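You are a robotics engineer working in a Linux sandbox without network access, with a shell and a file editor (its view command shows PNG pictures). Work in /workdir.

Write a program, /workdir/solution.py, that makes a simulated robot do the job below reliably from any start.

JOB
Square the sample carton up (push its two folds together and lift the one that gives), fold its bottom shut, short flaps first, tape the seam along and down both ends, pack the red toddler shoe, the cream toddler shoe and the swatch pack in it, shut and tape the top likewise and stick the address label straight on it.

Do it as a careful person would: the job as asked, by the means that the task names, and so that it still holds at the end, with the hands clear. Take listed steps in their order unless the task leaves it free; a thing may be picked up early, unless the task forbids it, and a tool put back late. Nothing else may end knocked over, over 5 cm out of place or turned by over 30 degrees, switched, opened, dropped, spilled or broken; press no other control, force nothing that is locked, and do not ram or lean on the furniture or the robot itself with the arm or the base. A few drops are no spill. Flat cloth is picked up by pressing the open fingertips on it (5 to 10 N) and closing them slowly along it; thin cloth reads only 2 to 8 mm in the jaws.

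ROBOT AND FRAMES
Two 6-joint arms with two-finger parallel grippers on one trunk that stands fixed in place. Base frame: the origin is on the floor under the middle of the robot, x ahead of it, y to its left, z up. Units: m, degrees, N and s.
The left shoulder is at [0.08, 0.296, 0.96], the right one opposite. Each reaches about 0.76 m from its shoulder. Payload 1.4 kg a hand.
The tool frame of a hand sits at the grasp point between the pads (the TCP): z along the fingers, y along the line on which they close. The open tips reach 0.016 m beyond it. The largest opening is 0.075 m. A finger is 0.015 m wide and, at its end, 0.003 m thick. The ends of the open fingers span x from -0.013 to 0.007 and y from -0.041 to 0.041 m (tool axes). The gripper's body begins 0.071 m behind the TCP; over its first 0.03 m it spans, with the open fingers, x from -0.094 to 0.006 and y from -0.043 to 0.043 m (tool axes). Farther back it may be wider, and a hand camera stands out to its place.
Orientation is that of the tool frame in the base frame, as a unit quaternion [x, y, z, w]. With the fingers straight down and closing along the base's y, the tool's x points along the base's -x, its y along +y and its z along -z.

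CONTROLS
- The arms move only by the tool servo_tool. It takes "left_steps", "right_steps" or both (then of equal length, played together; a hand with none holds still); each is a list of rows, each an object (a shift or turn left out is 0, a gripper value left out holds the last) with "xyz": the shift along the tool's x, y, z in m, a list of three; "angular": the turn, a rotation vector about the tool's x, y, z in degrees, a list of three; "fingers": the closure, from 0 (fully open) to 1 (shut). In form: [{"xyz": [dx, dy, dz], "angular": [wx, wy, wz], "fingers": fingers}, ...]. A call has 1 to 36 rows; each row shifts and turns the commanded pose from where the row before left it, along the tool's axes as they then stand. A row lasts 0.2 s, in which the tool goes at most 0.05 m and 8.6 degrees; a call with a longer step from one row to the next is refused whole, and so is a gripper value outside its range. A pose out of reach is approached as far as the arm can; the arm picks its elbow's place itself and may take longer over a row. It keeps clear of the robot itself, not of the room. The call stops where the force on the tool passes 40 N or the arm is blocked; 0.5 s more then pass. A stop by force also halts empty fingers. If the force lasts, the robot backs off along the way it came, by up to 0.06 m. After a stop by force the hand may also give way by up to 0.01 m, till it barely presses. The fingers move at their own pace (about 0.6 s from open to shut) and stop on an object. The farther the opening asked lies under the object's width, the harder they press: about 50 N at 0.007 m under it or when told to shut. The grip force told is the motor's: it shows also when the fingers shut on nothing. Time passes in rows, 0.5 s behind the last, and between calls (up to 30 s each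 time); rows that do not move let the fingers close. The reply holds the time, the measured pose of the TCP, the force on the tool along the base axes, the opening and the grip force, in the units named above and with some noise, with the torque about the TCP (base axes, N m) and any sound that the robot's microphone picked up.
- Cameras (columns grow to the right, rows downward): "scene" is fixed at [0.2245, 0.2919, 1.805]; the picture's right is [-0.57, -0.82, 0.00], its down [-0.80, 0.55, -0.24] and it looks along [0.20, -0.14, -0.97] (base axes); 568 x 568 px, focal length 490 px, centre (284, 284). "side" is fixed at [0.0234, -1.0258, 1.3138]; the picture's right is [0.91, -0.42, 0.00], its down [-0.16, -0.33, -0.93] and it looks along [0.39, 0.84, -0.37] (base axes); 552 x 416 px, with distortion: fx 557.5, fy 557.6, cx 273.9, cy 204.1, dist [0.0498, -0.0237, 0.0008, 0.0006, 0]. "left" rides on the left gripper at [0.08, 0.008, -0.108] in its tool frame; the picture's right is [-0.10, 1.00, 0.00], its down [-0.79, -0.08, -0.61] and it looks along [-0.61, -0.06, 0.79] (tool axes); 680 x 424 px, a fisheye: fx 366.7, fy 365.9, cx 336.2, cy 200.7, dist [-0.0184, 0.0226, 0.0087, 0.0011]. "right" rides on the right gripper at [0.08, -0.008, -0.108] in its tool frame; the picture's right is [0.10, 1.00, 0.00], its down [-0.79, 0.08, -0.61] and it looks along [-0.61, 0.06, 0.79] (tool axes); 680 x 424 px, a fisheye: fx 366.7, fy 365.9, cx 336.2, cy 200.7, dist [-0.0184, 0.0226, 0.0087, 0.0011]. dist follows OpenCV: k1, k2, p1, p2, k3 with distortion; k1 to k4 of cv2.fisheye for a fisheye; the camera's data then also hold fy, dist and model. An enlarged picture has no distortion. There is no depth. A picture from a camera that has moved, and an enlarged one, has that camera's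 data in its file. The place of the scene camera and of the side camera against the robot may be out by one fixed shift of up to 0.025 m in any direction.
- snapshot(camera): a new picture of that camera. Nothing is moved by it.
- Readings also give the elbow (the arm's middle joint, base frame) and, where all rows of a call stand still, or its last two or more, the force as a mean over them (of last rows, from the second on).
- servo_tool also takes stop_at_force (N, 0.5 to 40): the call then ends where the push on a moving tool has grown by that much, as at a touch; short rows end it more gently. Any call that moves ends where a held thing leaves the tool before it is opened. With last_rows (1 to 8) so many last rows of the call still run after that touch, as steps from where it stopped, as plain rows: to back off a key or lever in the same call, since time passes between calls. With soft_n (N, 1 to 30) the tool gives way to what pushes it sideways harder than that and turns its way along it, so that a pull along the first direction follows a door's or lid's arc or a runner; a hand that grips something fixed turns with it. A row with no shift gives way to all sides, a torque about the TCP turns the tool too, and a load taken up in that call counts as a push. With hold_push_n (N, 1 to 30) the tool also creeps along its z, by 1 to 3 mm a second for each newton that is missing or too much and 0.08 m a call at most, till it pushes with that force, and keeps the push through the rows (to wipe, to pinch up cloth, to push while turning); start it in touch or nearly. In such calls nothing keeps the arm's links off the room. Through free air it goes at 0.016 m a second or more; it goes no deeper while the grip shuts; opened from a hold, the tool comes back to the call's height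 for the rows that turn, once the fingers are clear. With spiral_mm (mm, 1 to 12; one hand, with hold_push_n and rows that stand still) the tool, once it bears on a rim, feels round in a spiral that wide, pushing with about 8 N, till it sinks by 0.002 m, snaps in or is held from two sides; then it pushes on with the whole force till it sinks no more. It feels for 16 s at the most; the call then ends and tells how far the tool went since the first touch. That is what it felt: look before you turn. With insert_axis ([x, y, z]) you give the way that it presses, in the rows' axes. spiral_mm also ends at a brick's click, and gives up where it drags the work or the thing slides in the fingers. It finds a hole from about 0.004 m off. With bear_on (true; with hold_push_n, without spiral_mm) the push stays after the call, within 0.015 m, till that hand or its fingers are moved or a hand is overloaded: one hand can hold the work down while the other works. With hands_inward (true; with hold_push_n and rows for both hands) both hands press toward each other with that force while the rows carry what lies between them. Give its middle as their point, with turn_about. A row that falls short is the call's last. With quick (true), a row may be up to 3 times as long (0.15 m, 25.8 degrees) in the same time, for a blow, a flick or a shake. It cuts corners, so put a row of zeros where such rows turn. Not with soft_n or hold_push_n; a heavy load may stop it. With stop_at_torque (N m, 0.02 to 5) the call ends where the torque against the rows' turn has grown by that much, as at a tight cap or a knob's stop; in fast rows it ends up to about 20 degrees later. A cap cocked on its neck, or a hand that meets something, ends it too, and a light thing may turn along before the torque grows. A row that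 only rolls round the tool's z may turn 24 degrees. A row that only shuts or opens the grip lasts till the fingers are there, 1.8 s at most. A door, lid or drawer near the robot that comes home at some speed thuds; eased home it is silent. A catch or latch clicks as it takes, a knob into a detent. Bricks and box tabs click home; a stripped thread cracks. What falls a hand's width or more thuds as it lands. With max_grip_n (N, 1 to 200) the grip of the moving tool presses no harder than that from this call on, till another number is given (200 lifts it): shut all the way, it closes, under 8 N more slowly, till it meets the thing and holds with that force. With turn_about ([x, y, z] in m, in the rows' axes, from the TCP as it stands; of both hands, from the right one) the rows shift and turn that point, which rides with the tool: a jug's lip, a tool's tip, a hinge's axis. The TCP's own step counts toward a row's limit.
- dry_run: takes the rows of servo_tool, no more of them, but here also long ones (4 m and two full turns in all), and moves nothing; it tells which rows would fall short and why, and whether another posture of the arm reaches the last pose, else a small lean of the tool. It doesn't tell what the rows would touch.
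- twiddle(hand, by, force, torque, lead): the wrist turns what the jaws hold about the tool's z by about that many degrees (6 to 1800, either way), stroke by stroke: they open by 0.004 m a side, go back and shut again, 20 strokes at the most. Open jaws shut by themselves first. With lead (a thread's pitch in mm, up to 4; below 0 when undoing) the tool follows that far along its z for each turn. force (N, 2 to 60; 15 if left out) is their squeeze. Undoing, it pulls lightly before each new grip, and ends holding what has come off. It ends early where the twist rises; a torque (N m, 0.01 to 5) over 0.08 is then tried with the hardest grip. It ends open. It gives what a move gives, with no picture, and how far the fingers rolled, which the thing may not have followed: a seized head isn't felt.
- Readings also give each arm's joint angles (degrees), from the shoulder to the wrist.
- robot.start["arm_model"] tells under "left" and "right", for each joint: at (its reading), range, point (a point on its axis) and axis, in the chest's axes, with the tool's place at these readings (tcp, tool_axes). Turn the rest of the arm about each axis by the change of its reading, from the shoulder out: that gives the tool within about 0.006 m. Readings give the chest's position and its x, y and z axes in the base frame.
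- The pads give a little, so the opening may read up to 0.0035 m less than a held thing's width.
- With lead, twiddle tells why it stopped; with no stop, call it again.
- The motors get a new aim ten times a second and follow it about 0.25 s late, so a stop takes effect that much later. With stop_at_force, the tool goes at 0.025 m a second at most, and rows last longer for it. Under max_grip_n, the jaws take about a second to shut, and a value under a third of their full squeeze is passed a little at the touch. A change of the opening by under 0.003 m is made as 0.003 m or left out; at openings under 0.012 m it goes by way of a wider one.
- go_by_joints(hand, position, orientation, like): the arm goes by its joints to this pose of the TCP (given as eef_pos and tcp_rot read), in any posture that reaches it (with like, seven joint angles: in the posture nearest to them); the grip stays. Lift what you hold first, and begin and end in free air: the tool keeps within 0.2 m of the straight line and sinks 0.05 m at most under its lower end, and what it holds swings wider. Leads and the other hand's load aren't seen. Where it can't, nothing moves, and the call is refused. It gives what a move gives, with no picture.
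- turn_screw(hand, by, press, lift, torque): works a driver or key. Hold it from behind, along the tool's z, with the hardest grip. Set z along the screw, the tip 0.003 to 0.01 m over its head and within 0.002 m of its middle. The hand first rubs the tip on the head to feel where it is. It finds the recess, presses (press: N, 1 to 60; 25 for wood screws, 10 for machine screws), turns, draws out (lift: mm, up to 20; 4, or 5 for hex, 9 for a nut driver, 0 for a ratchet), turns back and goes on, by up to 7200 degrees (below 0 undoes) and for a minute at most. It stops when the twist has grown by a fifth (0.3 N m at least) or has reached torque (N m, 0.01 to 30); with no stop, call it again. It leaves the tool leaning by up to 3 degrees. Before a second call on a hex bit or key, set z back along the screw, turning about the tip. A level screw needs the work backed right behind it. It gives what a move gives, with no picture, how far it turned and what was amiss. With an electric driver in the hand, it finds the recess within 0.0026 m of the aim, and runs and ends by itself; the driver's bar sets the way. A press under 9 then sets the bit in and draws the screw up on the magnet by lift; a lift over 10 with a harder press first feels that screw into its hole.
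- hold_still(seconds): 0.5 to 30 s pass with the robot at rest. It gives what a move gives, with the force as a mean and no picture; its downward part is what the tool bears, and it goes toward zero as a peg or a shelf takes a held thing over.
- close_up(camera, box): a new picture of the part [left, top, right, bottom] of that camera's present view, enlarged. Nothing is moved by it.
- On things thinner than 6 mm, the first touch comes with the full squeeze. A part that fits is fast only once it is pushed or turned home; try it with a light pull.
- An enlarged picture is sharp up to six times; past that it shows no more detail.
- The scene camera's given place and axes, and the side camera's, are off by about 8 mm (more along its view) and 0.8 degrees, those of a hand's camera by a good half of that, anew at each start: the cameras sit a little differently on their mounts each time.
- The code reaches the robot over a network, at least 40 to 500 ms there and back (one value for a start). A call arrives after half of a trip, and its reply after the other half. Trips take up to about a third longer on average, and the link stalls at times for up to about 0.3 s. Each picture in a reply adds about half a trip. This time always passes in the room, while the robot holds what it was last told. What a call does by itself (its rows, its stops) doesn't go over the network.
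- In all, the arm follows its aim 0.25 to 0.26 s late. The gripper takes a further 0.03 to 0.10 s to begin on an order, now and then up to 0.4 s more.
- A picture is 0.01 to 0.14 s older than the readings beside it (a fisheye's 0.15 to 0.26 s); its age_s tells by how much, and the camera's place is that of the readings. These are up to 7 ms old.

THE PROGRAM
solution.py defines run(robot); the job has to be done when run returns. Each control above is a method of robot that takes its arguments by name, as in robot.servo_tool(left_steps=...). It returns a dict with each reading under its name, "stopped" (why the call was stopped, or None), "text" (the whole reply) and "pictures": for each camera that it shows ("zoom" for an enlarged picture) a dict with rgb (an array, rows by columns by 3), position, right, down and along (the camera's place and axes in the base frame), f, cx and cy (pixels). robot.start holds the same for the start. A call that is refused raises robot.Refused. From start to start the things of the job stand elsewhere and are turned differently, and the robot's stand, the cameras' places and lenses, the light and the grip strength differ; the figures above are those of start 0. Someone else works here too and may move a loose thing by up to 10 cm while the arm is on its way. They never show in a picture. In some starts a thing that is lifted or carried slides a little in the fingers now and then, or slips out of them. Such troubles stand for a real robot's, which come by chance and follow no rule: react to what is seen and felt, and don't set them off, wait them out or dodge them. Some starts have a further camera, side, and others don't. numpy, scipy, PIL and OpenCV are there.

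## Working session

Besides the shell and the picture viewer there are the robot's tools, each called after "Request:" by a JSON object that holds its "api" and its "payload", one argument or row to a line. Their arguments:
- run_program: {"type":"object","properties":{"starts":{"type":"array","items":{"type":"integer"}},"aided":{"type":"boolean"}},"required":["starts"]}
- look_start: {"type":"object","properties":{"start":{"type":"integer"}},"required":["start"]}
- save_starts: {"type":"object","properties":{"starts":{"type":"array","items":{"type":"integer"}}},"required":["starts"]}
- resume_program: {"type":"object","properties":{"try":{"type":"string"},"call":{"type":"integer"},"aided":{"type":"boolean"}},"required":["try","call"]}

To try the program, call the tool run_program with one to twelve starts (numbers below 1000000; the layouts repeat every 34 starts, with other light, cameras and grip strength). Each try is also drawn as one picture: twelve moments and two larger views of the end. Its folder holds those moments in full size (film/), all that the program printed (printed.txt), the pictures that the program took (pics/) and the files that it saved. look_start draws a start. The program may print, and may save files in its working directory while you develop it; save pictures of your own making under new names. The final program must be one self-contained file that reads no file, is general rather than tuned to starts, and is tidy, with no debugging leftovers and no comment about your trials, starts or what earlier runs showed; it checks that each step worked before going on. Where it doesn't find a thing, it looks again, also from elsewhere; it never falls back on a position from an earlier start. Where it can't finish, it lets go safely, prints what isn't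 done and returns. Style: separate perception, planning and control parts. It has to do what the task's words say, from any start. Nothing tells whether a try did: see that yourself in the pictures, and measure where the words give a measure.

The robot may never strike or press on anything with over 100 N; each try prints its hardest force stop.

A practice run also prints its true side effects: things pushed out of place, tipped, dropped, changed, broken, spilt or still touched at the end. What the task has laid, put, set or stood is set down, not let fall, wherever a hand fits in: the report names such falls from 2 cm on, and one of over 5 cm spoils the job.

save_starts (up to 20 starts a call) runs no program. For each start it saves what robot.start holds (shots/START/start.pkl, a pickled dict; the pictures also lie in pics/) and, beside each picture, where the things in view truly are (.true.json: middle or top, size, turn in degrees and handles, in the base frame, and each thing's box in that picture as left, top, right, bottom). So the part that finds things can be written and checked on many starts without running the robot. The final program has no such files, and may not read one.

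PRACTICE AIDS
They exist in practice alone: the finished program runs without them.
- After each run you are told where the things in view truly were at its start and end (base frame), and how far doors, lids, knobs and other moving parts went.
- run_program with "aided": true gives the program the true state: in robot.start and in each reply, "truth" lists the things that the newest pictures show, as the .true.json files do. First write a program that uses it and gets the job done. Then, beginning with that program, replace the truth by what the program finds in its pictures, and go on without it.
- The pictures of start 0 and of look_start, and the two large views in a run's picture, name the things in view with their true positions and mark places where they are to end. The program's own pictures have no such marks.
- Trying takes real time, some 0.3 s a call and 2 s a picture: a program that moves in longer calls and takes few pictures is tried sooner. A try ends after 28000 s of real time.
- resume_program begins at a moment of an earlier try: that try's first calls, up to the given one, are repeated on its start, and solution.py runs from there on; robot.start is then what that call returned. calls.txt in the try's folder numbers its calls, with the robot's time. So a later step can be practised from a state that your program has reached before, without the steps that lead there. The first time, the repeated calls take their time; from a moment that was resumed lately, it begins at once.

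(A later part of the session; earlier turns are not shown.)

```bash
cd /workdir && python3 -c "
import json,pickle
for s in range(34):
    T={}
    import glob
    for f in glob.glob(f'shots/{s}/pics/*.true.json'):
        for t in json.load(open(f))['things']:
            k=t['name']+str(t.get('centre'))
            T[k]=t
    st=pickle.load(open(f'shots/{s}/start.pkl','rb'))
    print('==',s, list(st['pictures']), st['chest position'], st['left_eef_pos'], st['right_eef_pos'], st['pictures']['scene']['position'])
    for k,t in sorted(T.items()):
        if 'flap' in k or 'wall' in k: continue
        print('   ',t['name'],t.get('centre',t.get('top')),t.get('size'),t.get('yaw'),t.get('handles',''))
"
```

```text
== 0 ['scene', 'right', 'left', 'side'] [0.0, -0.0002, 0.96] [0.3097, 0.2463, 1.0175] [0.2682, -0.039, 0.9597] [0.2245 0.2919 1.805 ]
    address label [0.504, -0.318, 0.815] [0.076, 0.114, 0.0] -84.0 
    label feeder [0.53, -0.316, 0.777] [0.12, 0.118, 0.075] -84.0 
    red tape gun [0.494, 0.263, 0.769] [0.307, 0.125, 0.058] 16.0 [[0.408, 0.22, 0.769]]
    sample carton inside [0.455, 0.069, 0.828] [0.228, 0.158] -84.0 
    swatch pack [0.49, 0.474, 0.752] [0.075, 0.046, 0.025] -108.0 
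    toddler shoe [0.398, 0.37, 0.762] [0.141, 0.05, 0.044] 8.0 
    toddler shoe [0.404, 0.509, 0.763] [0.141, 0.05, 0.045] 98.0 
== 1 ['scene', 'right', 'left', 'side'] [0.0001, 0.0001, 0.9599] [0.307, 0.1309, 0.9588] [0.3114, -0.1157, 0.9589] [0.7596 0.0493 2.1792]
    address label [0.267, -0.503, 0.815] [0.076, 0.114, 0.0] -83.0 
    red tape gun [0.432, 0.109, 0.769] [0.307, 0.125, 0.058] 4.0 [[0.341, 0.085, 0.769]]
    sample carton inside [0.425, -0.1, 0.828] [0.228, 0.158] -112.0 
    swatch pack [0.547, 0.306, 0.752] [0.075, 0.046, 0.025] -155.0 
    toddler shoe [0.345, 0.365, 0.763] [0.141, 0.05, 0.045] 159.0 
    toddler shoe [0.366, 0.262, 0.762] [0.141, 0.05, 0.044] -2.0 
== 2 ['scene', 'right', 'left', 'side'] [-0.0001, 0.0, 0.9601] [0.2525, 0.4746, 0.9779] [0.302, -0.1383, 0.9591] [ 0.5446 -0.1127  1.8528]
    address label [0.405, -0.438, 0.815] [0.076, 0.114, 0.0] -103.0 
    label feeder [0.43, -0.444, 0.777] [0.12, 0.118, 0.075] -103.0 
    red tape gun [0.511, 0.14, 0.769] [0.307, 0.125, 0.058] 8.0 [[0.421, 0.109, 0.769]]
    sample carton inside [0.406, -0.073, 0.828] [0.228, 0.158] -89.0 
    swatch pack [0.65, 0.284, 0.752] [0.075, 0.046, 0.025] -148.0 
    toddler shoe [0.413, 0.405, 0.763] [0.141, 0.05, 0.045] 123.0 
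    toddler shoe [0.448, 0.265, 0.762] [0.141, 0.05, 0.044] -1.0 
== 3 ['scene', 'right', 'left', 'side'] [-0.0, 0.0001, 0.96] [0.2943, 0.1568, 1.0063] [0.2695, -0.4502, 0.9584] [0.0776 0.1906 2.1581]
    address label [0.343, -0.448, 0.815] [0.076, 0.114, 0.0] -93.0 
    label feeder [0.369, -0.45, 0.777] [0.12, 0.118, 0.075] -93.0 
    red tape gun [0.423, 0.127, 0.769] [0.307, 0.125, 0.058] 7.0 [[0.332, 0.099, 0.769]]
    sample carton inside [0.494, -0.042, 0.828] [0.228, 0.158] -179.0 
    swatch pack [0.49, 0.267, 0.752] [0.075, 0.046, 0.025] -94.0 
    toddler shoe [0.345, 0.248, 0.762] [0.141, 0.05, 0.044] -1.0 
    toddler shoe [0.402, 0.392, 0.763] [0.141, 0.05, 0.045] -99.0 
== 4 ['scene', 'right', 'left', 'side'] [-0.0001, -0.0002, 0.96] [0.2235, 0.5053, 0.9783] [0.2669, -0.0557, 0.9981] [0.3649 0.0948 1.855 ]
    address label [0.589, -0.348, 0.815] [0.076, 0.114, 0.0] -106.0 
    sample carton inside [0.463, 0.017, 0.828] [0.228, 0.158] -83.0 
    swatch pack [0.674, 0.367, 0.752] [0.075, 0.046, 0.025] -167.0 
    toddler shoe [0.532, 0.359, 0.762] [0.141, 0.05, 0.044] -160.0 
    toddler shoe [0.543, 0.508, 0.763] [0.141, 0.05, 0.045] 174.0 
== 5 ['scene', 'right', 'left', 'side'] [0.0, -0.0, 0.9599] [0.3341, 0.2102, 0.9588] [0.2827, -0.4317, 0.9565] [0.3103 0.0039 1.8651]
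    address label [0.439, -0.43, 0.815] [0.076, 0.114, 0.0] -91.0 
    label feeder [0.465, -0.43, 0.777] [0.12, 0.118, 0.075] -91.0 
    red tape gun [0.502, 0.148, 0.769] [0.307, 0.125, 0.058] 9.0 [[0.412, 0.117, 0.769]]
    sample carton inside [0.439, -0.04, 0.828] [0.228, 0.158] -91.0 
    sample carton [0.483, -0.041, 0.742] [0.24, 0.101, 0.004] -91.0 
    swatch pack [0.578, 0.352, 0.752] [0.075, 0.046, 0.025] 60.0 
    toddler shoe [0.384, 0.321, 0.763] [0.141, 0.05, 0.045] 11.0 
    toddler shoe [0.395, 0.424, 0.762] [0.141, 0.05, 0.044] 2.0 
== 6 ['scene', 'right', 'left', 'side'] [0.0001, -0.0001, 0.9599] [0.3391, 0.2006, 0.9591] [0.2697, -0.0234, 0.9592] [-0.0156  0.1506  1.819 ]
    address label [0.423, -0.44, 0.815] [0.076, 0.114, 0.0] -57.0 
    red tape gun [0.409, 0.151, 0.769] [0.307, 0.125, 0.058] 9.0 [[0.32, 0.118, 0.769]]
    sample carton inside [0.286, -0.027, 0.828] [0.228, 0.158] -90.0 
    sample carton [0.331, -0.027, 0.742] [0.24, 0.101, 0.004] -90.0 
    swatch pack [0.31, 0.474, 0.752] [0.075, 0.046, 0.025] -150.0 
    toddler shoe [0.427, 0.28, 0.762] [0.141, 0.05, 0.044] -4.0 
    toddler shoe [0.474, 0.439, 0.763] [0.141, 0.05, 0.045] 127.0 
== 7 ['scene', 'right', 'left', 'side'] [0.0, 0.0001, 0.9598] [0.2069, 0.5173, 0.9958] [0.2666, -0.0372, 0.9596] [0.239  0.2111 1.8245]
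    address label [0.586, -0.396, 0.815] [0.076, 0.114, 0.0] -77.0 
    sample carton inside [0.405, 0.054, 0.828] [0.228, 0.158] -84.0 
    swatch pack [0.622, 0.432, 0.752] [0.075, 0.046, 0.025] -39.0 
    toddler shoe [0.395, 0.512, 0.762] [0.141, 0.05, 0.044] -162.0 
    toddler shoe [0.423, 0.388, 0.763] [0.141, 0.05, 0.045] -142.0 
== 8 ['scene', 'right', 'left', 'side'] [0.0001, -0.0, 0.96] [0.2345, 0.5994, 0.9597] [0.3045, -0.386, 0.9559] [0.1385 0.3386 1.8197]
    address label [0.345, -0.347, 0.815] [0.076, 0.114, 0.0] -91.0 
    buffing brush [0.321, -0.777, 0.761] [0.12, 0.04, 0.043] -87.0 
    cream jar [0.244, -0.741, 0.763] [0.046, 0.046, 0.047] -91.0 
    label feeder [0.371, -0.347, 0.777] [0.12, 0.118, 0.075] -91.0 
    sample carton inside [0.34, 0.043, 0.828] [0.228, 0.158] -91.0 
    swatch pack [0.447, 0.458, 0.752] [0.075, 0.046, 0.025] -164.0 
    toddler shoe [0.318, 0.349, 0.762] [0.141, 0.05, 0.044] 1.0 
    toddler shoe [0.535, 0.468, 0.763] [0.141, 0.05, 0.045] -95.0 
== 9 ['scene', 'right', 'left', 'side'] [-0.0001, 0.0, 0.9599] [0.3035, 0.5448, 0.9608] [0.2743, -0.4449, 0.9571] [0.0214 0.1095 1.8008]
    address label [0.35, -0.445, 0.815] [0.076, 0.114, 0.0] -98.0 
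    cream jar [0.284, -0.837, 0.763] [0.046, 0.046, 0.047] -92.0 
    label feeder [0.376, -0.448, 0.777] [0.12, 0.118, 0.075] -98.0 
    sample carton inside [0.429, -0.037, 0.828] [0.228, 0.158] -111.0 
    swatch pack [0.367, 0.369, 0.752] [0.075, 0.046, 0.025] -173.0 
    toddler shoe [0.387, 0.256, 0.762] [0.141, 0.05, 0.044] -6.0 
    toddler shoe [0.562, 0.297, 0.763] [0.141, 0.05, 0.045] -11.0 
== 10 ['scene', 'right', 'left', 'side'] [-0.0001, 0.0, 0.9599] [0.3136, 0.1183, 0.9591] [0.3005, -0.1415, 1.0142] [0.1695 0.2796 1.7461]
    address label [0.284, -0.442, 0.815] [0.076, 0.114, 0.0] -93.0 
    label feeder [0.31, -0.443, 0.777] [0.12, 0.118, 0.075] -93.0 
    red tape gun [0.408, 0.106, 0.769] [0.307, 0.125, 0.058] 4.0 [[0.316, 0.083, 0.769]]
    sample carton inside [0.302, -0.075, 0.828] [0.228, 0.158] -97.0 
    sample carton [0.346, -0.08, 0.742] [0.24, 0.101, 0.004] -97.0 
    swatch pack [0.625, 0.227, 0.752] [0.075, 0.046, 0.025] 16.0 
    toddler shoe [0.318, 0.299, 0.762] [0.141, 0.05, 0.044] 175.0 
    toddler shoe [0.48, 0.311, 0.763] [0.141, 0.05, 0.045] 55.0 
== 11 ['scene', 'right', 'left', 'side'] [0.0, 0.0, 0.96] [0.3296, 0.217, 0.9874] [0.3192, -0.0865, 0.9594] [0.1991 0.2687 1.7942]
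    address label [0.497, -0.405, 0.815] [0.076, 0.114, 0.0] -115.0 
    red tape gun [0.468, 0.16, 0.769] [0.307, 0.125, 0.058] 14.0 [[0.382, 0.121, 0.769]]
    sample carton inside [0.426, -0.021, 0.828] [0.228, 0.158] -99.0 
    sample carton [0.47, -0.028, 0.742] [0.24, 0.101, 0.004] -99.0 
    swatch pack [0.597, 0.436, 0.752] [0.075, 0.046, 0.025] 135.0 
    toddler shoe [0.376, 0.325, 0.762] [0.141, 0.05, 0.044] -4.0 
    toddler shoe [0.399, 0.449, 0.763] [0.141, 0.05, 0.045] 105.0 
== 12 ['scene', 'right', 'left', 'side'] [-0.0, 0.0, 0.9601] [0.323, 0.2293, 1.017] [0.2837, -0.4283, 0.9555] [-0.0608  0.2827  2.1403]
    address label [0.512, -0.409, 0.815] [0.076, 0.114, 0.0] -92.0 
    label feeder [0.538, -0.41, 0.777] [0.12, 0.118, 0.075] -92.0 
    red tape gun [0.428, 0.179, 0.769] [0.307, 0.125, 0.058] 13.0 [[0.341, 0.141, 0.769]]
    sample carton inside [0.356, -0.027, 0.828] [0.228, 0.158] -79.0 
    sample carton [0.399, -0.018, 0.742] [0.24, 0.101, 0.004] -79.0 
    swatch pack [0.657, 0.311, 0.752] [0.075, 0.046, 0.025] 22.0 
    toddler shoe [0.308, 0.409, 0.763] [0.141, 0.05, 0.045] 174.0 
    toddler shoe [0.435, 0.33, 0.762] [0.141, 0.05, 0.044] 5.0 
== 13 ['scene', 'right', 'left', 'side'] [0.0, 0.0, 0.9601] [0.2865, 0.2745, 0.9583] [0.3104, -0.3706, 0.9543] [0.1789 0.257  1.8253]
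    address label [0.526, -0.34, 0.815] [0.076, 0.114, 0.0] -114.0 
    label feeder [0.55, -0.35, 0.777] [0.12, 0.118, 0.075] -114.0 
    red tape gun [0.422, 0.231, 0.769] [0.307, 0.125, 0.058] 12.0 [[0.334, 0.195, 0.769]]
    sample carton inside [0.308, 0.058, 0.828] [0.228, 0.158] -89.0 
    swatch pack [0.494, 0.479, 0.752] [0.075, 0.046, 0.025] 136.0 
    toddler shoe [0.294, 0.517, 0.763] [0.141, 0.05, 0.045] -63.0 
    toddler shoe [0.313, 0.384, 0.762] [0.141, 0.05, 0.044] 2.0 
== 14 ['scene', 'right', 'left', 'side'] [0.0, -0.0, 0.9601] [0.3264, 0.2229, 0.959] [0.3152, -0.1075, 0.9592] [0.2632 0.1953 1.824 ]
    address label [0.39, -0.406, 0.815] [0.076, 0.114, 0.0] -97.0 
    label feeder [0.415, -0.409, 0.777] [0.12, 0.118, 0.075] -97.0 
    red tape gun [0.508, 0.163, 0.769] [0.307, 0.125, 0.058] 3.0 [[0.416, 0.141, 0.769]]
    sample carton inside [0.427, -0.017, 0.828] [0.228, 0.158] -97.0 
    swatch pack [0.427, 0.465, 0.752] [0.075, 0.046, 0.025] 52.0 
    toddler shoe [0.439, 0.289, 0.762] [0.141, 0.05, 0.044] -5.0 
    toddler shoe [0.571, 0.35, 0.763] [0.141, 0.05, 0.045] 166.0 
== 15 ['scene', 'right', 'left', 'side'] [0.0, 0.0, 0.96] [0.331, 0.2554, 0.9593] [0.2687, -0.0471, 0.9583] [ 0.206  -0.0362  1.8653]
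    address label [0.434, -0.396, 0.815] [0.076, 0.114, 0.0] -118.0 
    red tape gun [0.445, 0.153, 0.769] [0.307, 0.125, 0.058] 7.0 [[0.354, 0.124, 0.769]]
    sample carton inside [0.323, -0.037, 0.828] [0.228, 0.158] -79.0 
    sample carton [0.367, -0.029, 0.742] [0.24, 0.101, 0.004] -79.0 
    swatch pack [0.397, 0.338, 0.752] [0.075, 0.046, 0.025] 37.0 
    toddler shoe [0.297, 0.407, 0.763] [0.141, 0.05, 0.045] 74.0 
    toddler shoe [0.651, 0.368, 0.762] [0.141, 0.05, 0.044] 7.0 
== 16 ['scene', 'right', 'left', 'side'] [-0.0, 0.0001, 0.9601] [0.3442, 0.192, 0.9589] [0.2808, -0.4337, 0.9906] [0.1902 0.1739 1.8415]
    address label [0.436, -0.432, 0.815] [0.076, 0.114, 0.0] -95.0 
    label feeder [0.462, -0.435, 0.777] [0.12, 0.118, 0.075] -95.0 
    red tape gun [0.432, 0.157, 0.769] [0.307, 0.125, 0.058] 11.0 [[0.344, 0.123, 0.769]]
    sample carton inside [0.381, -0.049, 0.828] [0.228, 0.158] -88.0 
    sample carton [0.426, -0.048, 0.742] [0.24, 0.101, 0.004] -88.0 
    swatch pack [0.546, 0.348, 0.752] [0.075, 0.046, 0.025] -28.0 
    toddler shoe [0.28, 0.42, 0.763] [0.141, 0.05, 0.045] 75.0 
    toddler shoe [0.346, 0.286, 0.762] [0.141, 0.05, 0.044] 3.0 
== 17 ['scene', 'right', 'left', 'side'] [-0.0, -0.0001, 0.9601] [0.2322, 0.5016, 1.007] [0.2864, -0.4241, 0.9543] [0.1762 0.0873 1.8341]
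    address label [0.393, -0.402, 0.815] [0.076, 0.114, 0.0] -88.0 
    cream jar [0.338, -0.776, 0.763] [0.046, 0.046, 0.047] -92.0 
    label feeder [0.419, -0.401, 0.777] [0.12, 0.118, 0.075] -88.0 
    sample carton inside [0.363, -0.029, 0.828] [0.228, 0.158] -86.0 
    sample carton [0.408, -0.026, 0.742] [0.24, 0.101, 0.004] -86.0 
    swatch pack [0.62, 0.401, 0.752] [0.075, 0.046, 0.025] 119.0 
    toddler shoe [0.446, 0.435, 0.763] [0.141, 0.05, 0.045] 82.0 
    toddler shoe [0.495, 0.313, 0.762] [0.141, 0.05, 0.044] -1.0 
== 18 ['scene', 'right', 'left', 'side'] [0.0001, 0.0001, 0.9601] [0.305, 0.5424, 0.9601] [0.2749, -0.4465, 1.0186] [0.264  0.3083 1.8276]
    address label [0.413, -0.439, 0.815] [0.076, 0.114, 0.0] -94.0 
    label feeder [0.439, -0.441, 0.777] [0.12, 0.118, 0.075] -94.0 
    sample carton inside [0.428, -0.049, 0.828] [0.228, 0.158] -94.0 
    swatch pack [0.637, 0.3, 0.752] [0.075, 0.046, 0.025] -94.0 
    toddler shoe [0.422, 0.257, 0.762] [0.141, 0.05, 0.044] -2.0 
    toddler shoe [0.508, 0.386, 0.763] [0.141, 0.05, 0.045] 136.0 
== 19 ['scene', 'right', 'left', 'side'] [0.0002, 0.0, 0.96] [0.2078, 0.5102, 0.9905] [0.2966, -0.4009, 0.9555] [ 0.5373 -0.0699  1.8525]
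    address label [0.394, -0.405, 0.815] [0.076, 0.114, 0.0] -66.0 
    buffing brush [0.376, -0.79, 0.761] [0.12, 0.04, 0.043] -87.0 
    cream jar [0.3, -0.753, 0.763] [0.046, 0.046, 0.047] -91.0 
    label feeder [0.418, -0.394, 0.777] [0.12, 0.118, 0.075] -66.0 
    sample carton inside [0.442, 0.053, 0.828] [0.228, 0.158] -116.0 
    swatch pack [0.58, 0.446, 0.752] [0.075, 0.046, 0.025] 51.0 
    toddler shoe [0.409, 0.349, 0.762] [0.141, 0.05, 0.044] 2.0 
    toddler shoe [0.435, 0.478, 0.763] [0.141, 0.05, 0.045] -149.0 
== 20 ['scene', 'right', 'left', 'side'] [-0.0001, -0.0002, 0.9601] [0.2522, 0.4792, 1.0134] [0.2742, -0.4468, 0.982] [0.3258 0.1135 1.8638]
    address label [0.343, -0.423, 0.815] [0.076, 0.114, 0.0] -115.0 
    label feeder [0.366, -0.434, 0.777] [0.12, 0.118, 0.075] -115.0 
    sample carton inside [0.47, -0.066, 0.828] [0.228, 0.158] -85.0 
    swatch pack [0.63, 0.283, 0.752] [0.075, 0.046, 0.025] -14.0 
    toddler shoe [0.484, 0.291, 0.763] [0.141, 0.05, 0.045] -10.0 
    toddler shoe [0.519, 0.391, 0.762] [0.141, 0.05, 0.044] 7.0 
== 21 ['scene', 'right', 'left', 'side'] [-0.0001, -0.0, 0.96] [0.2938, 0.3163, 0.9609] [0.3077, -0.3772, 0.9566] [0.2009 0.3265 1.8327]
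    address label [0.536, -0.287, 0.815] [0.076, 0.114, 0.0] -110.0 
    cream jar [0.381, -0.709, 0.763] [0.046, 0.046, 0.047] -85.0 
    label feeder [0.561, -0.296, 0.777] [0.12, 0.118, 0.075] -110.0 
    red tape gun [0.44, 0.264, 0.769] [0.307, 0.125, 0.058] 19.0 [[0.357, 0.217, 0.769]]
    sample carton inside [0.397, 0.058, 0.828] [0.228, 0.158] -103.0 
    swatch pack [0.517, 0.483, 0.752] [0.075, 0.046, 0.025] 26.0 
    toddler shoe [0.367, 0.402, 0.762] [0.141, 0.05, 0.044] 19.0 
    toddler shoe [0.38, 0.571, 0.763] [0.141, 0.05, 0.045] -112.0 
== 22 ['scene', 'right', 'left', 'side'] [-0.0002, 0.0001, 0.9598] [0.2437, 0.4872, 0.9962] [0.2822, -0.438, 1.0089] [0.1306 0.0595 1.8682]
    address label [0.417, -0.452, 0.815] [0.076, 0.114, 0.0] -122.0 
    label feeder [0.439, -0.466, 0.777] [0.12, 0.118, 0.075] -122.0 
    sample carton inside [0.334, -0.082, 0.828] [0.228, 0.158] -97.0 
    sample carton [0.378, -0.087, 0.742] [0.24, 0.101, 0.004] -97.0 
    swatch pack [0.542, 0.315, 0.752] [0.075, 0.046, 0.025] -171.0 
    toddler shoe [0.331, 0.417, 0.762] [0.141, 0.05, 0.044] -54.0 
    toddler shoe [0.516, 0.447, 0.763] [0.141, 0.05, 0.045] 161.0 
== 23 ['scene', 'right', 'left', 'side'] [-0.0002, 0.0, 0.9601] [0.2958, 0.1536, 1.0156] [0.2834, -0.4309, 0.9961] [-0.0407  0.2336  2.1046]
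    address label [0.426, -0.425, 0.815] [0.076, 0.114, 0.0] -90.0 
    label feeder [0.452, -0.425, 0.777] [0.12, 0.118, 0.075] -90.0 
    red tape gun [0.471, 0.154, 0.769] [0.307, 0.125, 0.058] 10.0 [[0.382, 0.12, 0.769]]
    sample carton inside [0.414, -0.035, 0.828] [0.228, 0.158] -90.0 
    swatch pack [0.521, 0.392, 0.752] [0.075, 0.046, 0.025] -117.0 
    toddler shoe [0.358, 0.425, 0.763] [0.141, 0.05, 0.045] -87.0 
    toddler shoe [0.386, 0.269, 0.762] [0.141, 0.05, 0.044] 2.0 
== 24 ['scene', 'right', 'left', 'side'] [0.0, -0.0001, 0.9599] [0.2005, 0.5159, 0.9999] [0.3009, -0.3925, 0.9552] [ 0.3613 -0.2032  1.8076]
    address label [0.516, -0.33, 0.815] [0.076, 0.114, 0.0] -83.0 
    cream jar [0.466, -0.733, 0.763] [0.046, 0.046, 0.047] -83.0 
    label feeder [0.542, -0.327, 0.777] [0.12, 0.118, 0.075] -83.0 
    sample carton inside [0.46, 0.056, 0.828] [0.228, 0.158] -83.0 
    swatch pack [0.511, 0.423, 0.752] [0.075, 0.046, 0.025] 116.0 
    toddler shoe [0.345, 0.504, 0.763] [0.141, 0.05, 0.045] -35.0 
    toddler shoe [0.399, 0.356, 0.762] [0.141, 0.05, 0.044] 9.0 
== 25 ['scene', 'right', 'left', 'side'] [-0.0001, -0.0001, 0.9599] [0.3031, 0.1403, 0.9603] [0.2915, -0.1578, 0.9889] [0.2    0.2138 1.7955]
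    address label [0.495, -0.483, 0.815] [0.076, 0.114, 0.0] -76.0 
    red tape gun [0.504, 0.09, 0.769] [0.307, 0.125, 0.058] -7.0 [[0.409, 0.083, 0.769]]
    sample carton inside [0.419, -0.136, 0.828] [0.228, 0.158] -79.0 
    sample carton [0.463, -0.128, 0.742] [0.24, 0.101, 0.004] -79.0 
    swatch pack [0.566, 0.239, 0.752] [0.075, 0.046, 0.025] -36.0 
    toddler shoe [0.372, 0.372, 0.763] [0.141, 0.05, 0.045] 76.0 
    toddler shoe [0.397, 0.223, 0.762] [0.141, 0.05, 0.044] 5.0 
== 26 ['scene', 'right', 'left', 'side'] [0.0001, -0.0003, 0.96] [0.2498, 0.48, 0.9833] [0.3095, -0.1226, 0.9949] [0.1849 0.1171 1.8138]
    address label [0.399, -0.448, 0.815] [0.076, 0.114, 0.0] -100.0 
    sample carton inside [0.356, -0.049, 0.828] [0.228, 0.158] -109.0 
    sample carton [0.398, -0.064, 0.742] [0.24, 0.101, 0.004] -109.0 
    swatch pack [0.582, 0.318, 0.752] [0.075, 0.046, 0.025] -162.0 
    toddler shoe [0.341, 0.263, 0.762] [0.141, 0.05, 0.044] -6.0 
    toddler shoe [0.379, 0.355, 0.763] [0.141, 0.05, 0.045] 152.0 
== 27 ['scene', 'right', 'left', 'side'] [-0.0, 0.0001, 0.96] [0.3285, 0.2814, 0.9993] [0.3016, -0.3892, 0.9543] [-0.0201  0.3158  2.1253]
    address label [0.479, -0.322, 0.815] [0.076, 0.114, 0.0] -87.0 
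    cream jar [0.346, -0.742, 0.763] [0.046, 0.046, 0.047] -87.0 
    label feeder [0.505, -0.321, 0.777] [0.12, 0.118, 0.075] -87.0 
    red tape gun [0.448, 0.237, 0.769] [0.307, 0.125, 0.058] 13.0 [[0.361, 0.2, 0.769]]
    sample carton inside [0.399, 0.047, 0.828] [0.228, 0.158] -80.0 
    sample carton [0.443, 0.054, 0.742] [0.24, 0.101, 0.004] -80.0 
    swatch pack [0.59, 0.419, 0.752] [0.075, 0.046, 0.025] -163.0 
    toddler shoe [0.312, 0.502, 0.763] [0.141, 0.05, 0.045] 77.0 
    toddler shoe [0.359, 0.35, 0.762] [0.141, 0.05, 0.044] 5.0 
== 28 ['scene', 'right', 'left', 'side'] [0.0, 0.0001, 0.96] [0.2233, 0.6081, 0.9614] [0.3072, -0.3764, 0.9573] [0.1885 0.0226 1.8264]
    address label [0.352, -0.316, 0.815] [0.076, 0.114, 0.0] -72.0 
    buffing brush [0.432, -0.736, 0.761] [0.12, 0.04, 0.043] -82.0 
    cream jar [0.353, -0.706, 0.763] [0.046, 0.046, 0.047] -86.0 
    label feeder [0.377, -0.308, 0.777] [0.12, 0.118, 0.075] -72.0 
    red tape gun [0.439, 0.264, 0.769] [0.307, 0.125, 0.058] 16.0 [[0.354, 0.221, 0.769]]
    sample carton inside [0.454, 0.072, 0.828] [0.228, 0.158] -84.0 
    swatch pack [0.571, 0.497, 0.752] [0.075, 0.046, 0.025] -94.0 
    toddler shoe [0.365, 0.424, 0.762] [0.141, 0.05, 0.044] -171.0 
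    toddler shoe [0.415, 0.541, 0.763] [0.141, 0.05, 0.045] -136.0 
== 29 ['scene', 'right', 'left', 'side'] [0.0001, 0.0001, 0.9602] [0.236, 0.4986, 0.9802] [0.3167, -0.102, 0.9595] [ 0.2436 -0.0262  1.8268]
    address label [0.475, -0.404, 0.815] [0.076, 0.114, 0.0] -74.0 
    red tape gun [0.417, 0.173, 0.769] [0.307, 0.125, 0.058] 12.0 [[0.329, 0.136, 0.769]]
    sample carton inside [0.379, -0.062, 0.828] [0.228, 0.158] -77.0 
    sample carton [0.423, -0.052, 0.742] [0.24, 0.101, 0.004] -77.0 
    swatch pack [0.483, 0.403, 0.752] [0.075, 0.046, 0.025] -76.0 
    toddler shoe [0.294, 0.316, 0.762] [0.141, 0.05, 0.044] 15.0 
    toddler shoe [0.335, 0.434, 0.763] [0.141, 0.05, 0.045] 160.0 
== 30 ['scene', 'right', 'left', 'side'] [0.0, -0.0002, 0.9601] [0.2825, 0.5648, 0.962] [0.2864, -0.4275, 0.9578] [0.0892 0.1453 1.8635]
    address label [0.349, -0.441, 0.815] [0.076, 0.114, 0.0] -104.0 
    cream jar [0.342, -0.806, 0.763] [0.046, 0.046, 0.047] -89.0 
    label feeder [0.374, -0.447, 0.777] [0.12, 0.118, 0.075] -104.0 
    sample carton inside [0.407, -0.047, 0.828] [0.228, 0.158] -100.0 
    sample carton [0.451, -0.054, 0.742] [0.24, 0.101, 0.004] -100.0 
    swatch pack [0.645, 0.339, 0.752] [0.075, 0.046, 0.025] 78.0 
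    toddler shoe [0.351, 0.468, 0.762] [0.141, 0.05, 0.044] 89.0 
    toddler shoe [0.613, 0.461, 0.763] [0.141, 0.05, 0.045] -174.0 
== 31 ['scene', 'right', 'left', 'side'] [-0.0001, 0.0, 0.96] [0.2847, 0.5661, 0.9609] [0.2842, -0.425, 0.9571] [ 0.1438 -0.2025  1.8125]
    address label [0.491, -0.445, 0.815] [0.076, 0.114, 0.0] -73.0 
    cream jar [0.306, -0.784, 0.763] [0.046, 0.046, 0.047] -92.0 
    label feeder [0.516, -0.438, 0.777] [0.12, 0.118, 0.075] -73.0 
    sample carton inside [0.413, -0.036, 0.828] [0.228, 0.158] -101.0 
    sample carton [0.456, -0.044, 0.742] [0.24, 0.101, 0.004] -101.0 
    swatch pack [0.449, 0.511, 0.752] [0.075, 0.046, 0.025] 17.0 
    toddler shoe [0.406, 0.333, 0.762] [0.141, 0.05, 0.044] -8.0 
    toddler shoe [0.682, 0.405, 0.763] [0.141, 0.05, 0.045] -156.0 
== 32 ['scene', 'right', 'left', 'side'] [0.0, 0.0001, 0.9602] [0.3267, 0.2228, 0.9799] [0.2686, -0.0459, 0.9587] [0.2212 0.2154 1.8308]
    address label [0.488, -0.436, 0.815] [0.076, 0.114, 0.0] -47.0 
    red tape gun [0.455, 0.186, 0.769] [0.307, 0.125, 0.058] 15.0 [[0.369, 0.145, 0.769]]
    sample carton inside [0.389, -0.027, 0.828] [0.228, 0.158] -66.0 
    sample carton [0.43, -0.009, 0.742] [0.24, 0.101, 0.004] -66.0 
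    swatch pack [0.423, 0.454, 0.752] [0.075, 0.046, 0.025] -6.0 
    toddler shoe [0.309, 0.363, 0.763] [0.141, 0.05, 0.045] -65.0 
    toddler shoe [0.463, 0.355, 0.762] [0.141, 0.05, 0.044] 17.0 
== 33 ['scene', 'right', 'left', 'side'] [-0.0, -0.0002, 0.9601] [0.3309, 0.2166, 0.9591] [0.2811, -0.429, 0.9536] [0.5852 0.0664 2.2107]
    address label [0.384, -0.416, 0.815] [0.076, 0.114, 0.0] -95.0 
    label feeder [0.41, -0.418, 0.777] [0.12, 0.118, 0.075] -95.0 
    red tape gun [0.484, 0.156, 0.769] [0.307, 0.125, 0.058] 5.0 [[0.392, 0.131, 0.769]]
    sample carton inside [0.409, -0.027, 0.828] [0.228, 0.158] -95.0 
    swatch pack [0.647, 0.357, 0.752] [0.075, 0.046, 0.025] 126.0 
    toddler shoe [0.394, 0.431, 0.763] [0.141, 0.05, 0.045] 3.0 
    toddler shoe [0.411, 0.279, 0.762] [0.141, 0.05, 0.044] -3.0 
```

```bash
cd /workdir && python3 -c "
from PIL import Image
ims=[Image.open(f'shots/{s}/pics/000_scene.png').convert('RGB') for s in range(12)]
print([i.size for i in ims])
W=max(i.size[0] for i in ims);H=max(i.size[1] for i in ims)
o=Image.new('RGB',(W*4,H*3))
for k,i in enumerate(ims): o.paste(i,((k%4)*W,(k//4)*H))
o.save('pics/m_scene.png')
"
```

```text
[(568, 568), (568, 568), (568, 568), (568, 568), (568, 568), (568, 568), (568, 568), (568, 568), (568, 568), (568, 568), (568, 568), (568, 568)]
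```

View /workdir/pics/m_scene.png

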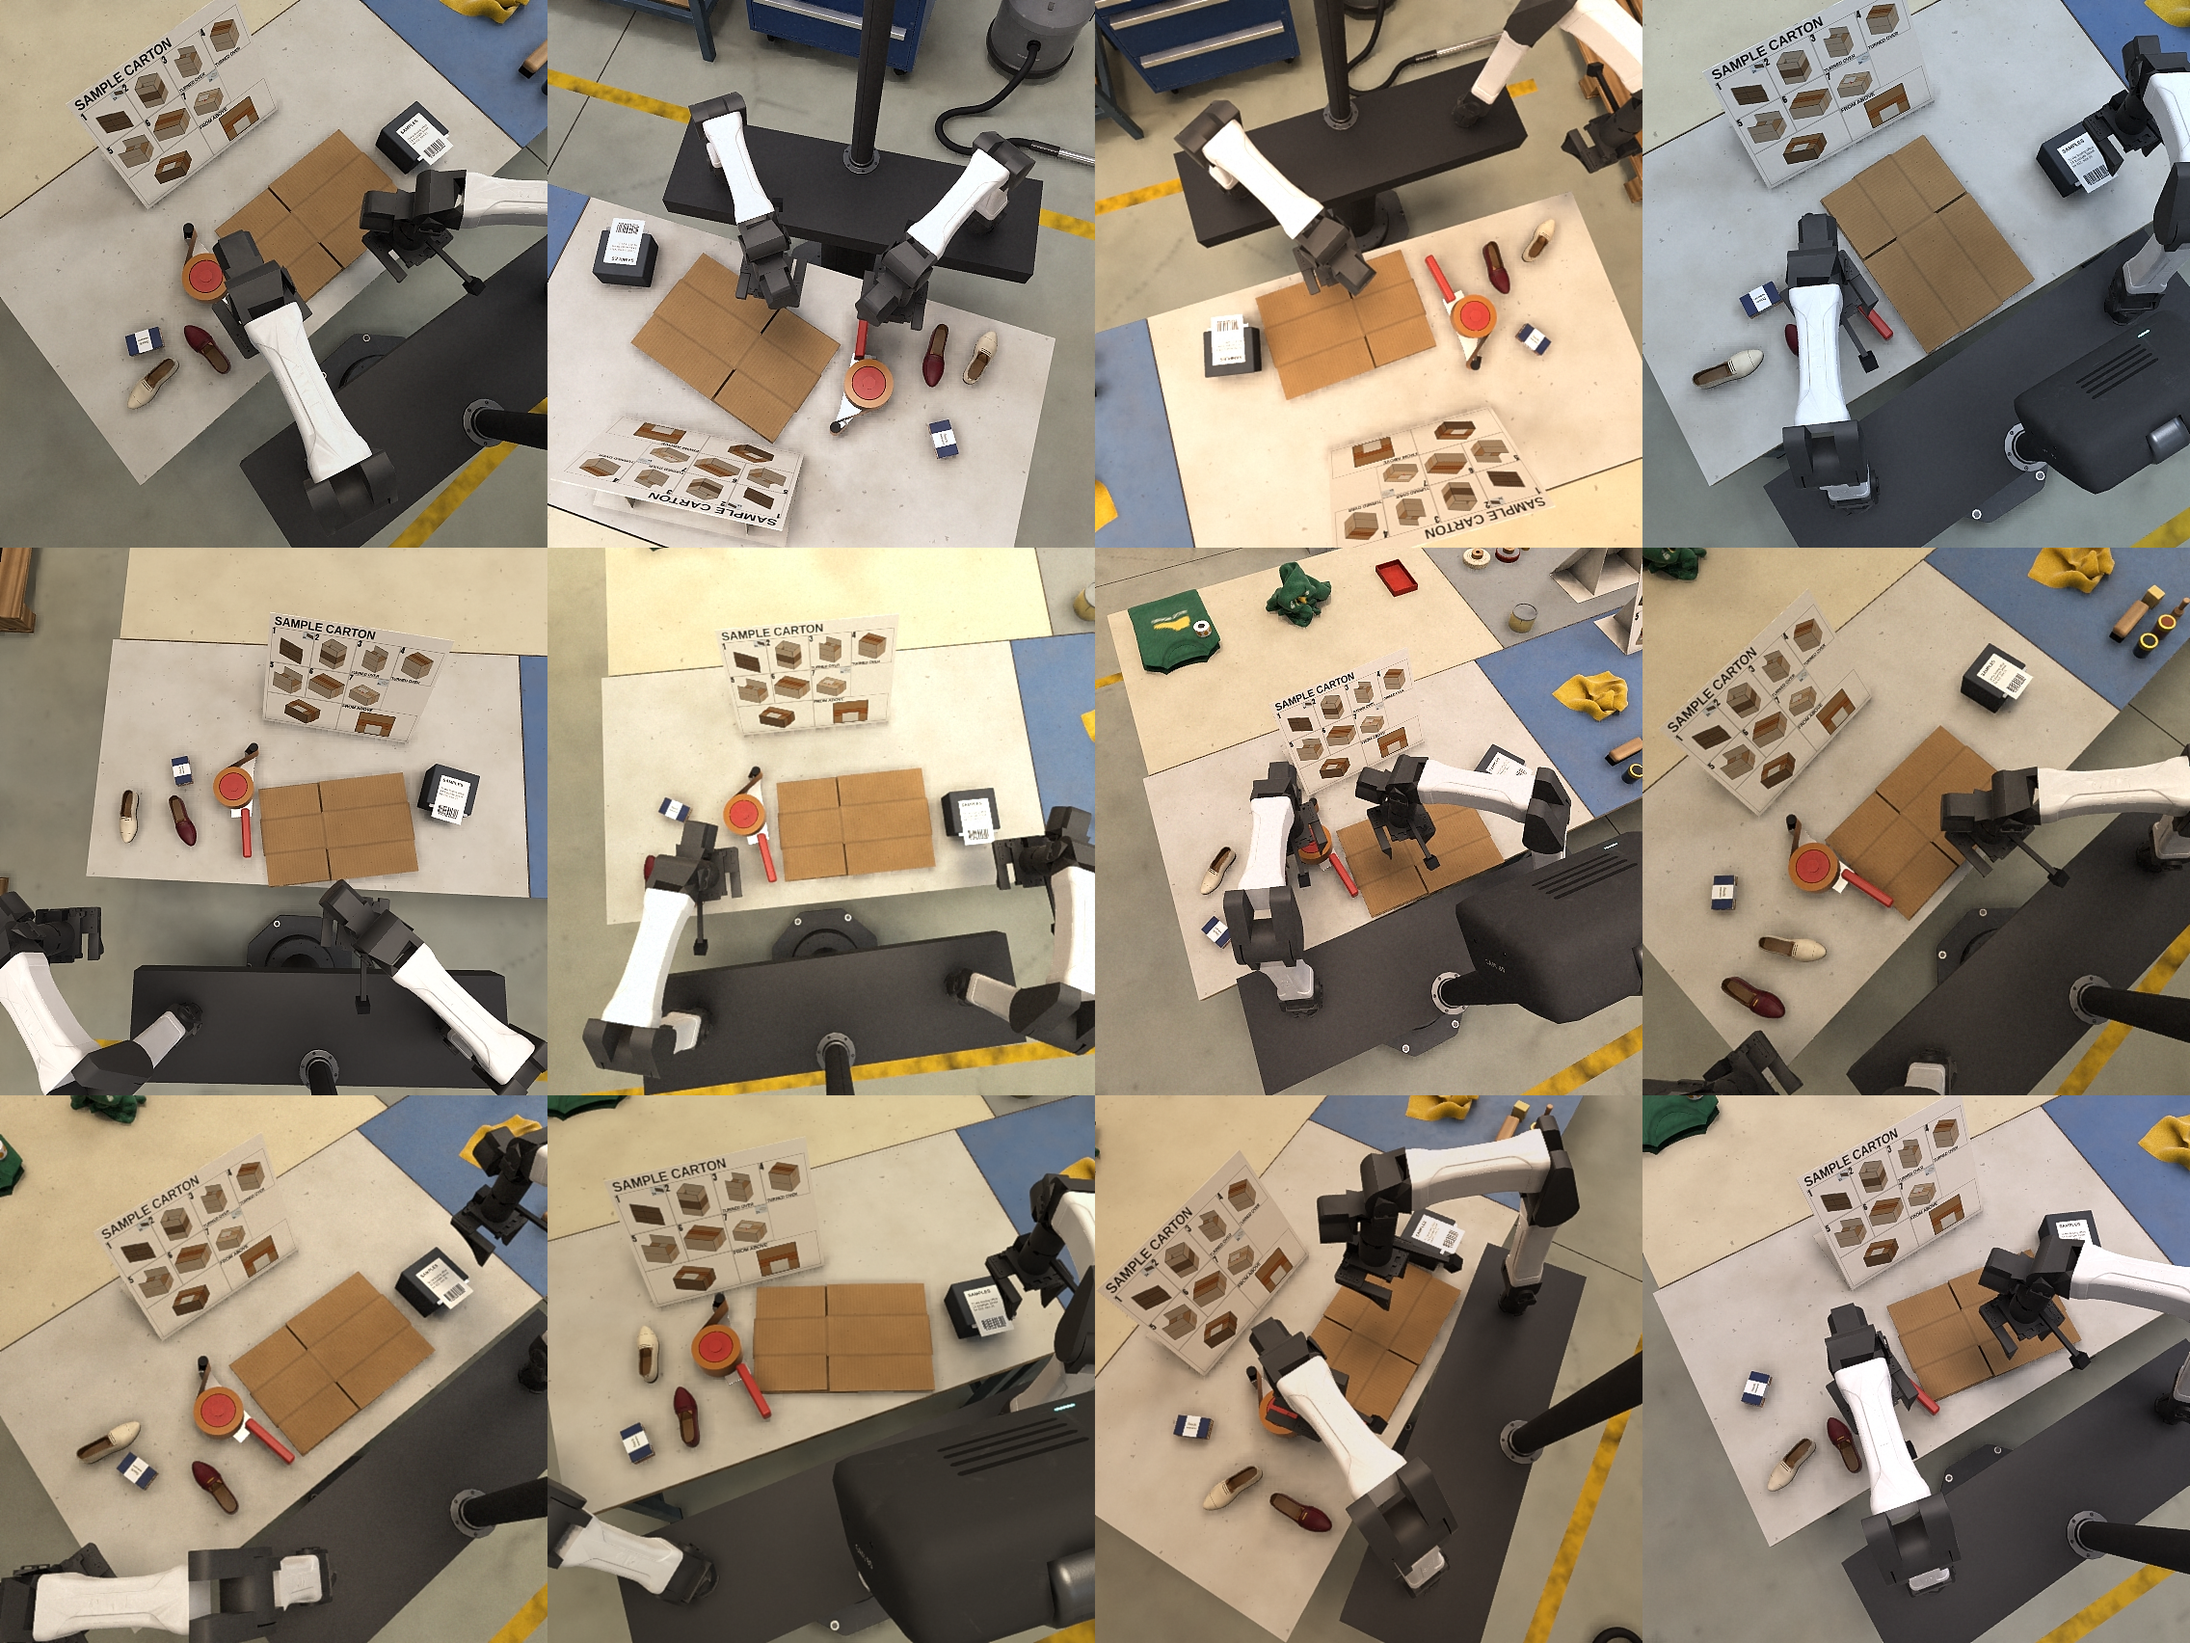

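```bash
cd /workdir && cat > solution.py <<'EOF'
import numpy as np, json
def proj(p, P):
    d=np.array(P)-np.array(p['position'])
    x,y,z=d@np.array(p['right']),d@np.array(p['down']),d@np.array(p['along'])
    return p['cx']+p['f']*x/z, p['cy']+p['f']*y/z
def run(robot):
    print([m for m in dir(robot) if not m.startswith('_')])
    print(robot.start.keys())
    print(json.dumps(robot.start['truth'],default=str))
    def cu(cam,box):
        r=robot.close_up(camera=cam,box=box)
        print(r['text'], {k:(v.shape if k=='rgb' else v) for k,v in r['pictures']['zoom'].items()})
    cu('scene',[260,55,370,130])
    cu('scene',[350,65,465,150])
    cu('scene',[260,130,450,205])
    cu('scene',[185,190,295,325])
    cu('scene',[405,205,505,295])
    cu('scene',[250,215,440,355])
    cu('scene',[100,200,215,315])
EOF
```

```text
(no output)
```

Request:
{"api": "run_program", "payload": {
  "starts": [4],
  "aided": true
}}

```text
start 4: the program ran to its end; ended at 3 s after 7 calls; force stops 0; side effects: none; picture: runs/003_start4/film.png
truly, at the start (base frame, m): toddler shoe middle [0.532, 0.359, 0.762], turned -160.0 degrees; sample carton inside top [0.463, 0.017, 0.828], turned -83.0 degrees; toddler shoe middle [0.543, 0.508, 0.763], turned 174.0 degrees; swatch pack middle [0.674, 0.367, 0.752], turned -167.0 degrees; address label middle [0.589, -0.348, 0.815], turned -106.0 degrees; sample carton front bottom flap middle [0.414, 0.011, 0.742], turned to 0.0 degrees (shut 90.0, open 0.0); sample carton left bottom flap middle [0.413, 0.046, 0.749], turned to 0.0 degrees (shut 90.0, open 0.0); sample carton back bottom flap middle [0.435, -0.158, 0.752], turned to 0.0 degrees (shut 90.0, open 0.0); sample carton right bottom flap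 middle [0.443, -0.192, 0.745], turned to -0.0 degrees (shut 90.0, open 0.0); sample carton left wall middle [0.503, 0.057, 0.749], turned to 2.0 degrees (shut 90.0, open 0.0); sample carton back wall middle [0.528, -0.146, 0.752], turned to 178.0 degrees (shut 90.0, open 0.0); sample carton right wall middle [0.533, -0.181, 0.745], turned to 2.0 degrees (shut 90.0, open 0.0); sample carton left top flap middle [0.592, 0.068, 0.749], turned to 0.0 degrees (shut 90.0, open 0.0); sample carton front top flap middle [0.6, 0.034, 0.742], turned to 0.0 degrees (shut 90.0, open 0.0); sample carton back top flap middle [0.621, -0.135, 0.752], turned to 0.0 degrees (shut 90.0, open 0.0)
truly, at the end (base frame, m): toddler shoe middle [0.532, 0.359, 0.762], turned -160.0 degrees; sample carton inside top [0.463, 0.017, 0.828], turned -83.0 degrees; toddler shoe middle [0.543, 0.508, 0.763], turned 174.0 degrees; swatch pack middle [0.674, 0.367, 0.752], turned -167.0 degrees; address label middle [0.589, -0.348, 0.815], turned -106.0 degrees; sample carton front bottom flap middle [0.414, 0.011, 0.742], turned to 0.0 degrees (shut 90.0, open 0.0); sample carton left bottom flap middle [0.413, 0.046, 0.749], turned to 0.0 degrees (shut 90.0, open 0.0); sample carton back bottom flap middle [0.435, -0.158, 0.752], turned to 0.0 degrees (shut 90.0, open 0.0); sample carton right bottom flap middle [0.443, -0.192, 0.745], turned to -0.0 degrees (shut 90.0, open 0.0); sample carton left wall middle [0.503, 0.057, 0.749], turned to 2.0 degrees (shut 90.0, open 0.0); sample carton back wall middle [0.528, -0.146, 0.752], turned to 178.0 degrees (shut 90.0, open 0.0); sample carton right wall middle [0.533, -0.181, 0.745], turned to 2.0 degrees (shut 90.0, open 0.0); sample carton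 left top flap middle [0.592, 0.068, 0.749], turned to 0.0 degrees (shut 90.0, open 0.0); sample carton front top flap middle [0.6, 0.034, 0.742], turned to 0.0 degrees (shut 90.0, open 0.0); sample carton back top flap middle [0.621, -0.135, 0.752], turned to 0.0 degrees (shut 90.0, open 0.0)
truly, parts that move: sample carton front bottom flap turns from 90 (shut) to 0 (open) degrees: 0 at the start, 0 to 0 on the way, 0 at the end; sample carton left bottom flap turns from 90 (shut) to 0 (open) degrees: 0 at the start, 0 to 0 on the way, 0 at the end; sample carton back bottom flap turns from 90 (shut) to 0 (open) degrees: 0 at the start, 0 to 0 on the way, 0 at the end; sample carton right bottom flap turns from 90 (shut) to 0 (open) degrees: -0 at the start, -0 to -0 on the way, -0 at the end; sample carton left wall turns from 90 (shut) to 0 (open) degrees: 2 at the start, 2 to 2 on the way, 2 at the end; sample carton back wall turns from 90 (shut) to 0 (open) degrees: 178 at the start, 178 to 178 on the way, 178 at the end; sample carton right wall turns from 90 (shut) to 0 (open) degrees: 2 at the start, 2 to 2 on the way, 2 at the end; sample carton left top flap turns from 90 (shut) to 0 (open) degrees: 0 at the start, 0 to 0 on the way, 0 at the end
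, -0.99, 0.0], "pivot": [0.557, 0.029, 0.742], "now": 0.0, "shut_open": [90.0, 0.0]}, {"name": "sample carton back top flap", "centre": [0.621, -0.135, 0.752], "handles": [[0.656, -0.13, 0.752]], "moves": "turns", "axis": [-0.12, 0.99, 0.0], "pivot": [0.578, -0.14, 0.752], "now": 0.0, "shut_open": [90.0, 0.0]}]
5.16 times; it has an f, cx and cy of its own {'position': array([0.3649, 0.0948, 1.855 ]), 'right': array([ 0.0059, -1.    ,  0.    ]), 'down': array([-0.9888, -0.0059, -0.1494]), 'along': array([ 1.494e-01,  9.000e-04, -9.888e-01]), 'f': 2167.5, 'cx': 123.9, 'cy': 1272.8, 'age_s': 0.082, 'rgb': (568, 568, 3)}
4.94 times; it has an f, cx and cy of its own {'position': array([0.3649, 0.0948, 1.855 ]), 'right': array([ 0.0059, -1.    ,  0.    ]), 'down': array([-0.9888, -0.0059, -0.1494]), 'along': array([ 1.494e-01,  9.000e-04, -9.888e-01]), 'f': 2073.2, 'cx': -326.0, 'cy': 1155.8, 'age_s': 0.092, 'rgb': (568, 568, 3)}
2.99 times; it has an f, cx and cy of its own {'position': array([0.3649, 0.0948, 1.855 ]), 'right': array([ 0.0059, -1.    ,  0.    ]), 'down': array([-0.9888, -0.0059, -0.1494]), 'along': array([ 1.494e-01,  9.000e-04, -9.888e-01]), 'f': 1254.8, 'cx': 71.7, 'cy': 632.3, 'age_s': 0.085, 'rgb': (568, 568, 3)}
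4.21 times; it has an f, cx and cy of its own {'position': array([0.3649, 0.0948, 1.855 ]), 'right': array([ 0.0059, -1.    ,  0.    ]), 'down': array([-0.9888, -0.0059, -0.1494]), 'along': array([ 1.494e-01,  9.000e-04, -9.888e-01]), 'f': 1766.1, 'cx': 469.1, 'cy': 395.5, 'age_s': 0.085, 'rgb': (568, 568, 3)}
5.68 times; it has an f, cx and cy of its own {'position': array([0.3649, 0.0948, 1.855 ]), 'right': array([ 0.0059, -1.    ,  0.    ]), 'down': array([-0.9888, -0.0059, -0.1494]), 'along': array([ 1.494e-01,  9.000e-04, -9.888e-01]), 'f': 2384.2, 'cx': -687.3, 'cy': 477.1, 'age_s': 0.115, 'rgb': (568, 568, 3)}
2.99 times; it has an f, cx and cy of its own {'position': array([0.3649, 0.0948, 1.855 ]), 'right': array([ 0.0059, -1.    ,  0.    ]), 'down': array([-0.9888, -0.0059, -0.1494]), 'along': array([ 1.494e-01,  9.000e-04, -9.888e-01]), 'f': 1254.8, 'cx': 101.6, 'cy': 281.0, 'age_s': 0.114, 'rgb': (568, 568, 3)}
4.94 times; it has an f, cx and cy of its own {'position': array([0.3649, 0.0948, 1.855 ]), 'right': array([ 0.0059, -1.    ,  0.    ]), 'down': array([-0.9888, -0.0059, -0.1494]), 'along': array([ 1.494e-01,  9.000e-04, -9.888e-01]), 'f': 2073.2, 'cx': 908.8, 'cy': 414.9, 'age_s': 0.114, 'rgb': (568, 568, 3)}
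```

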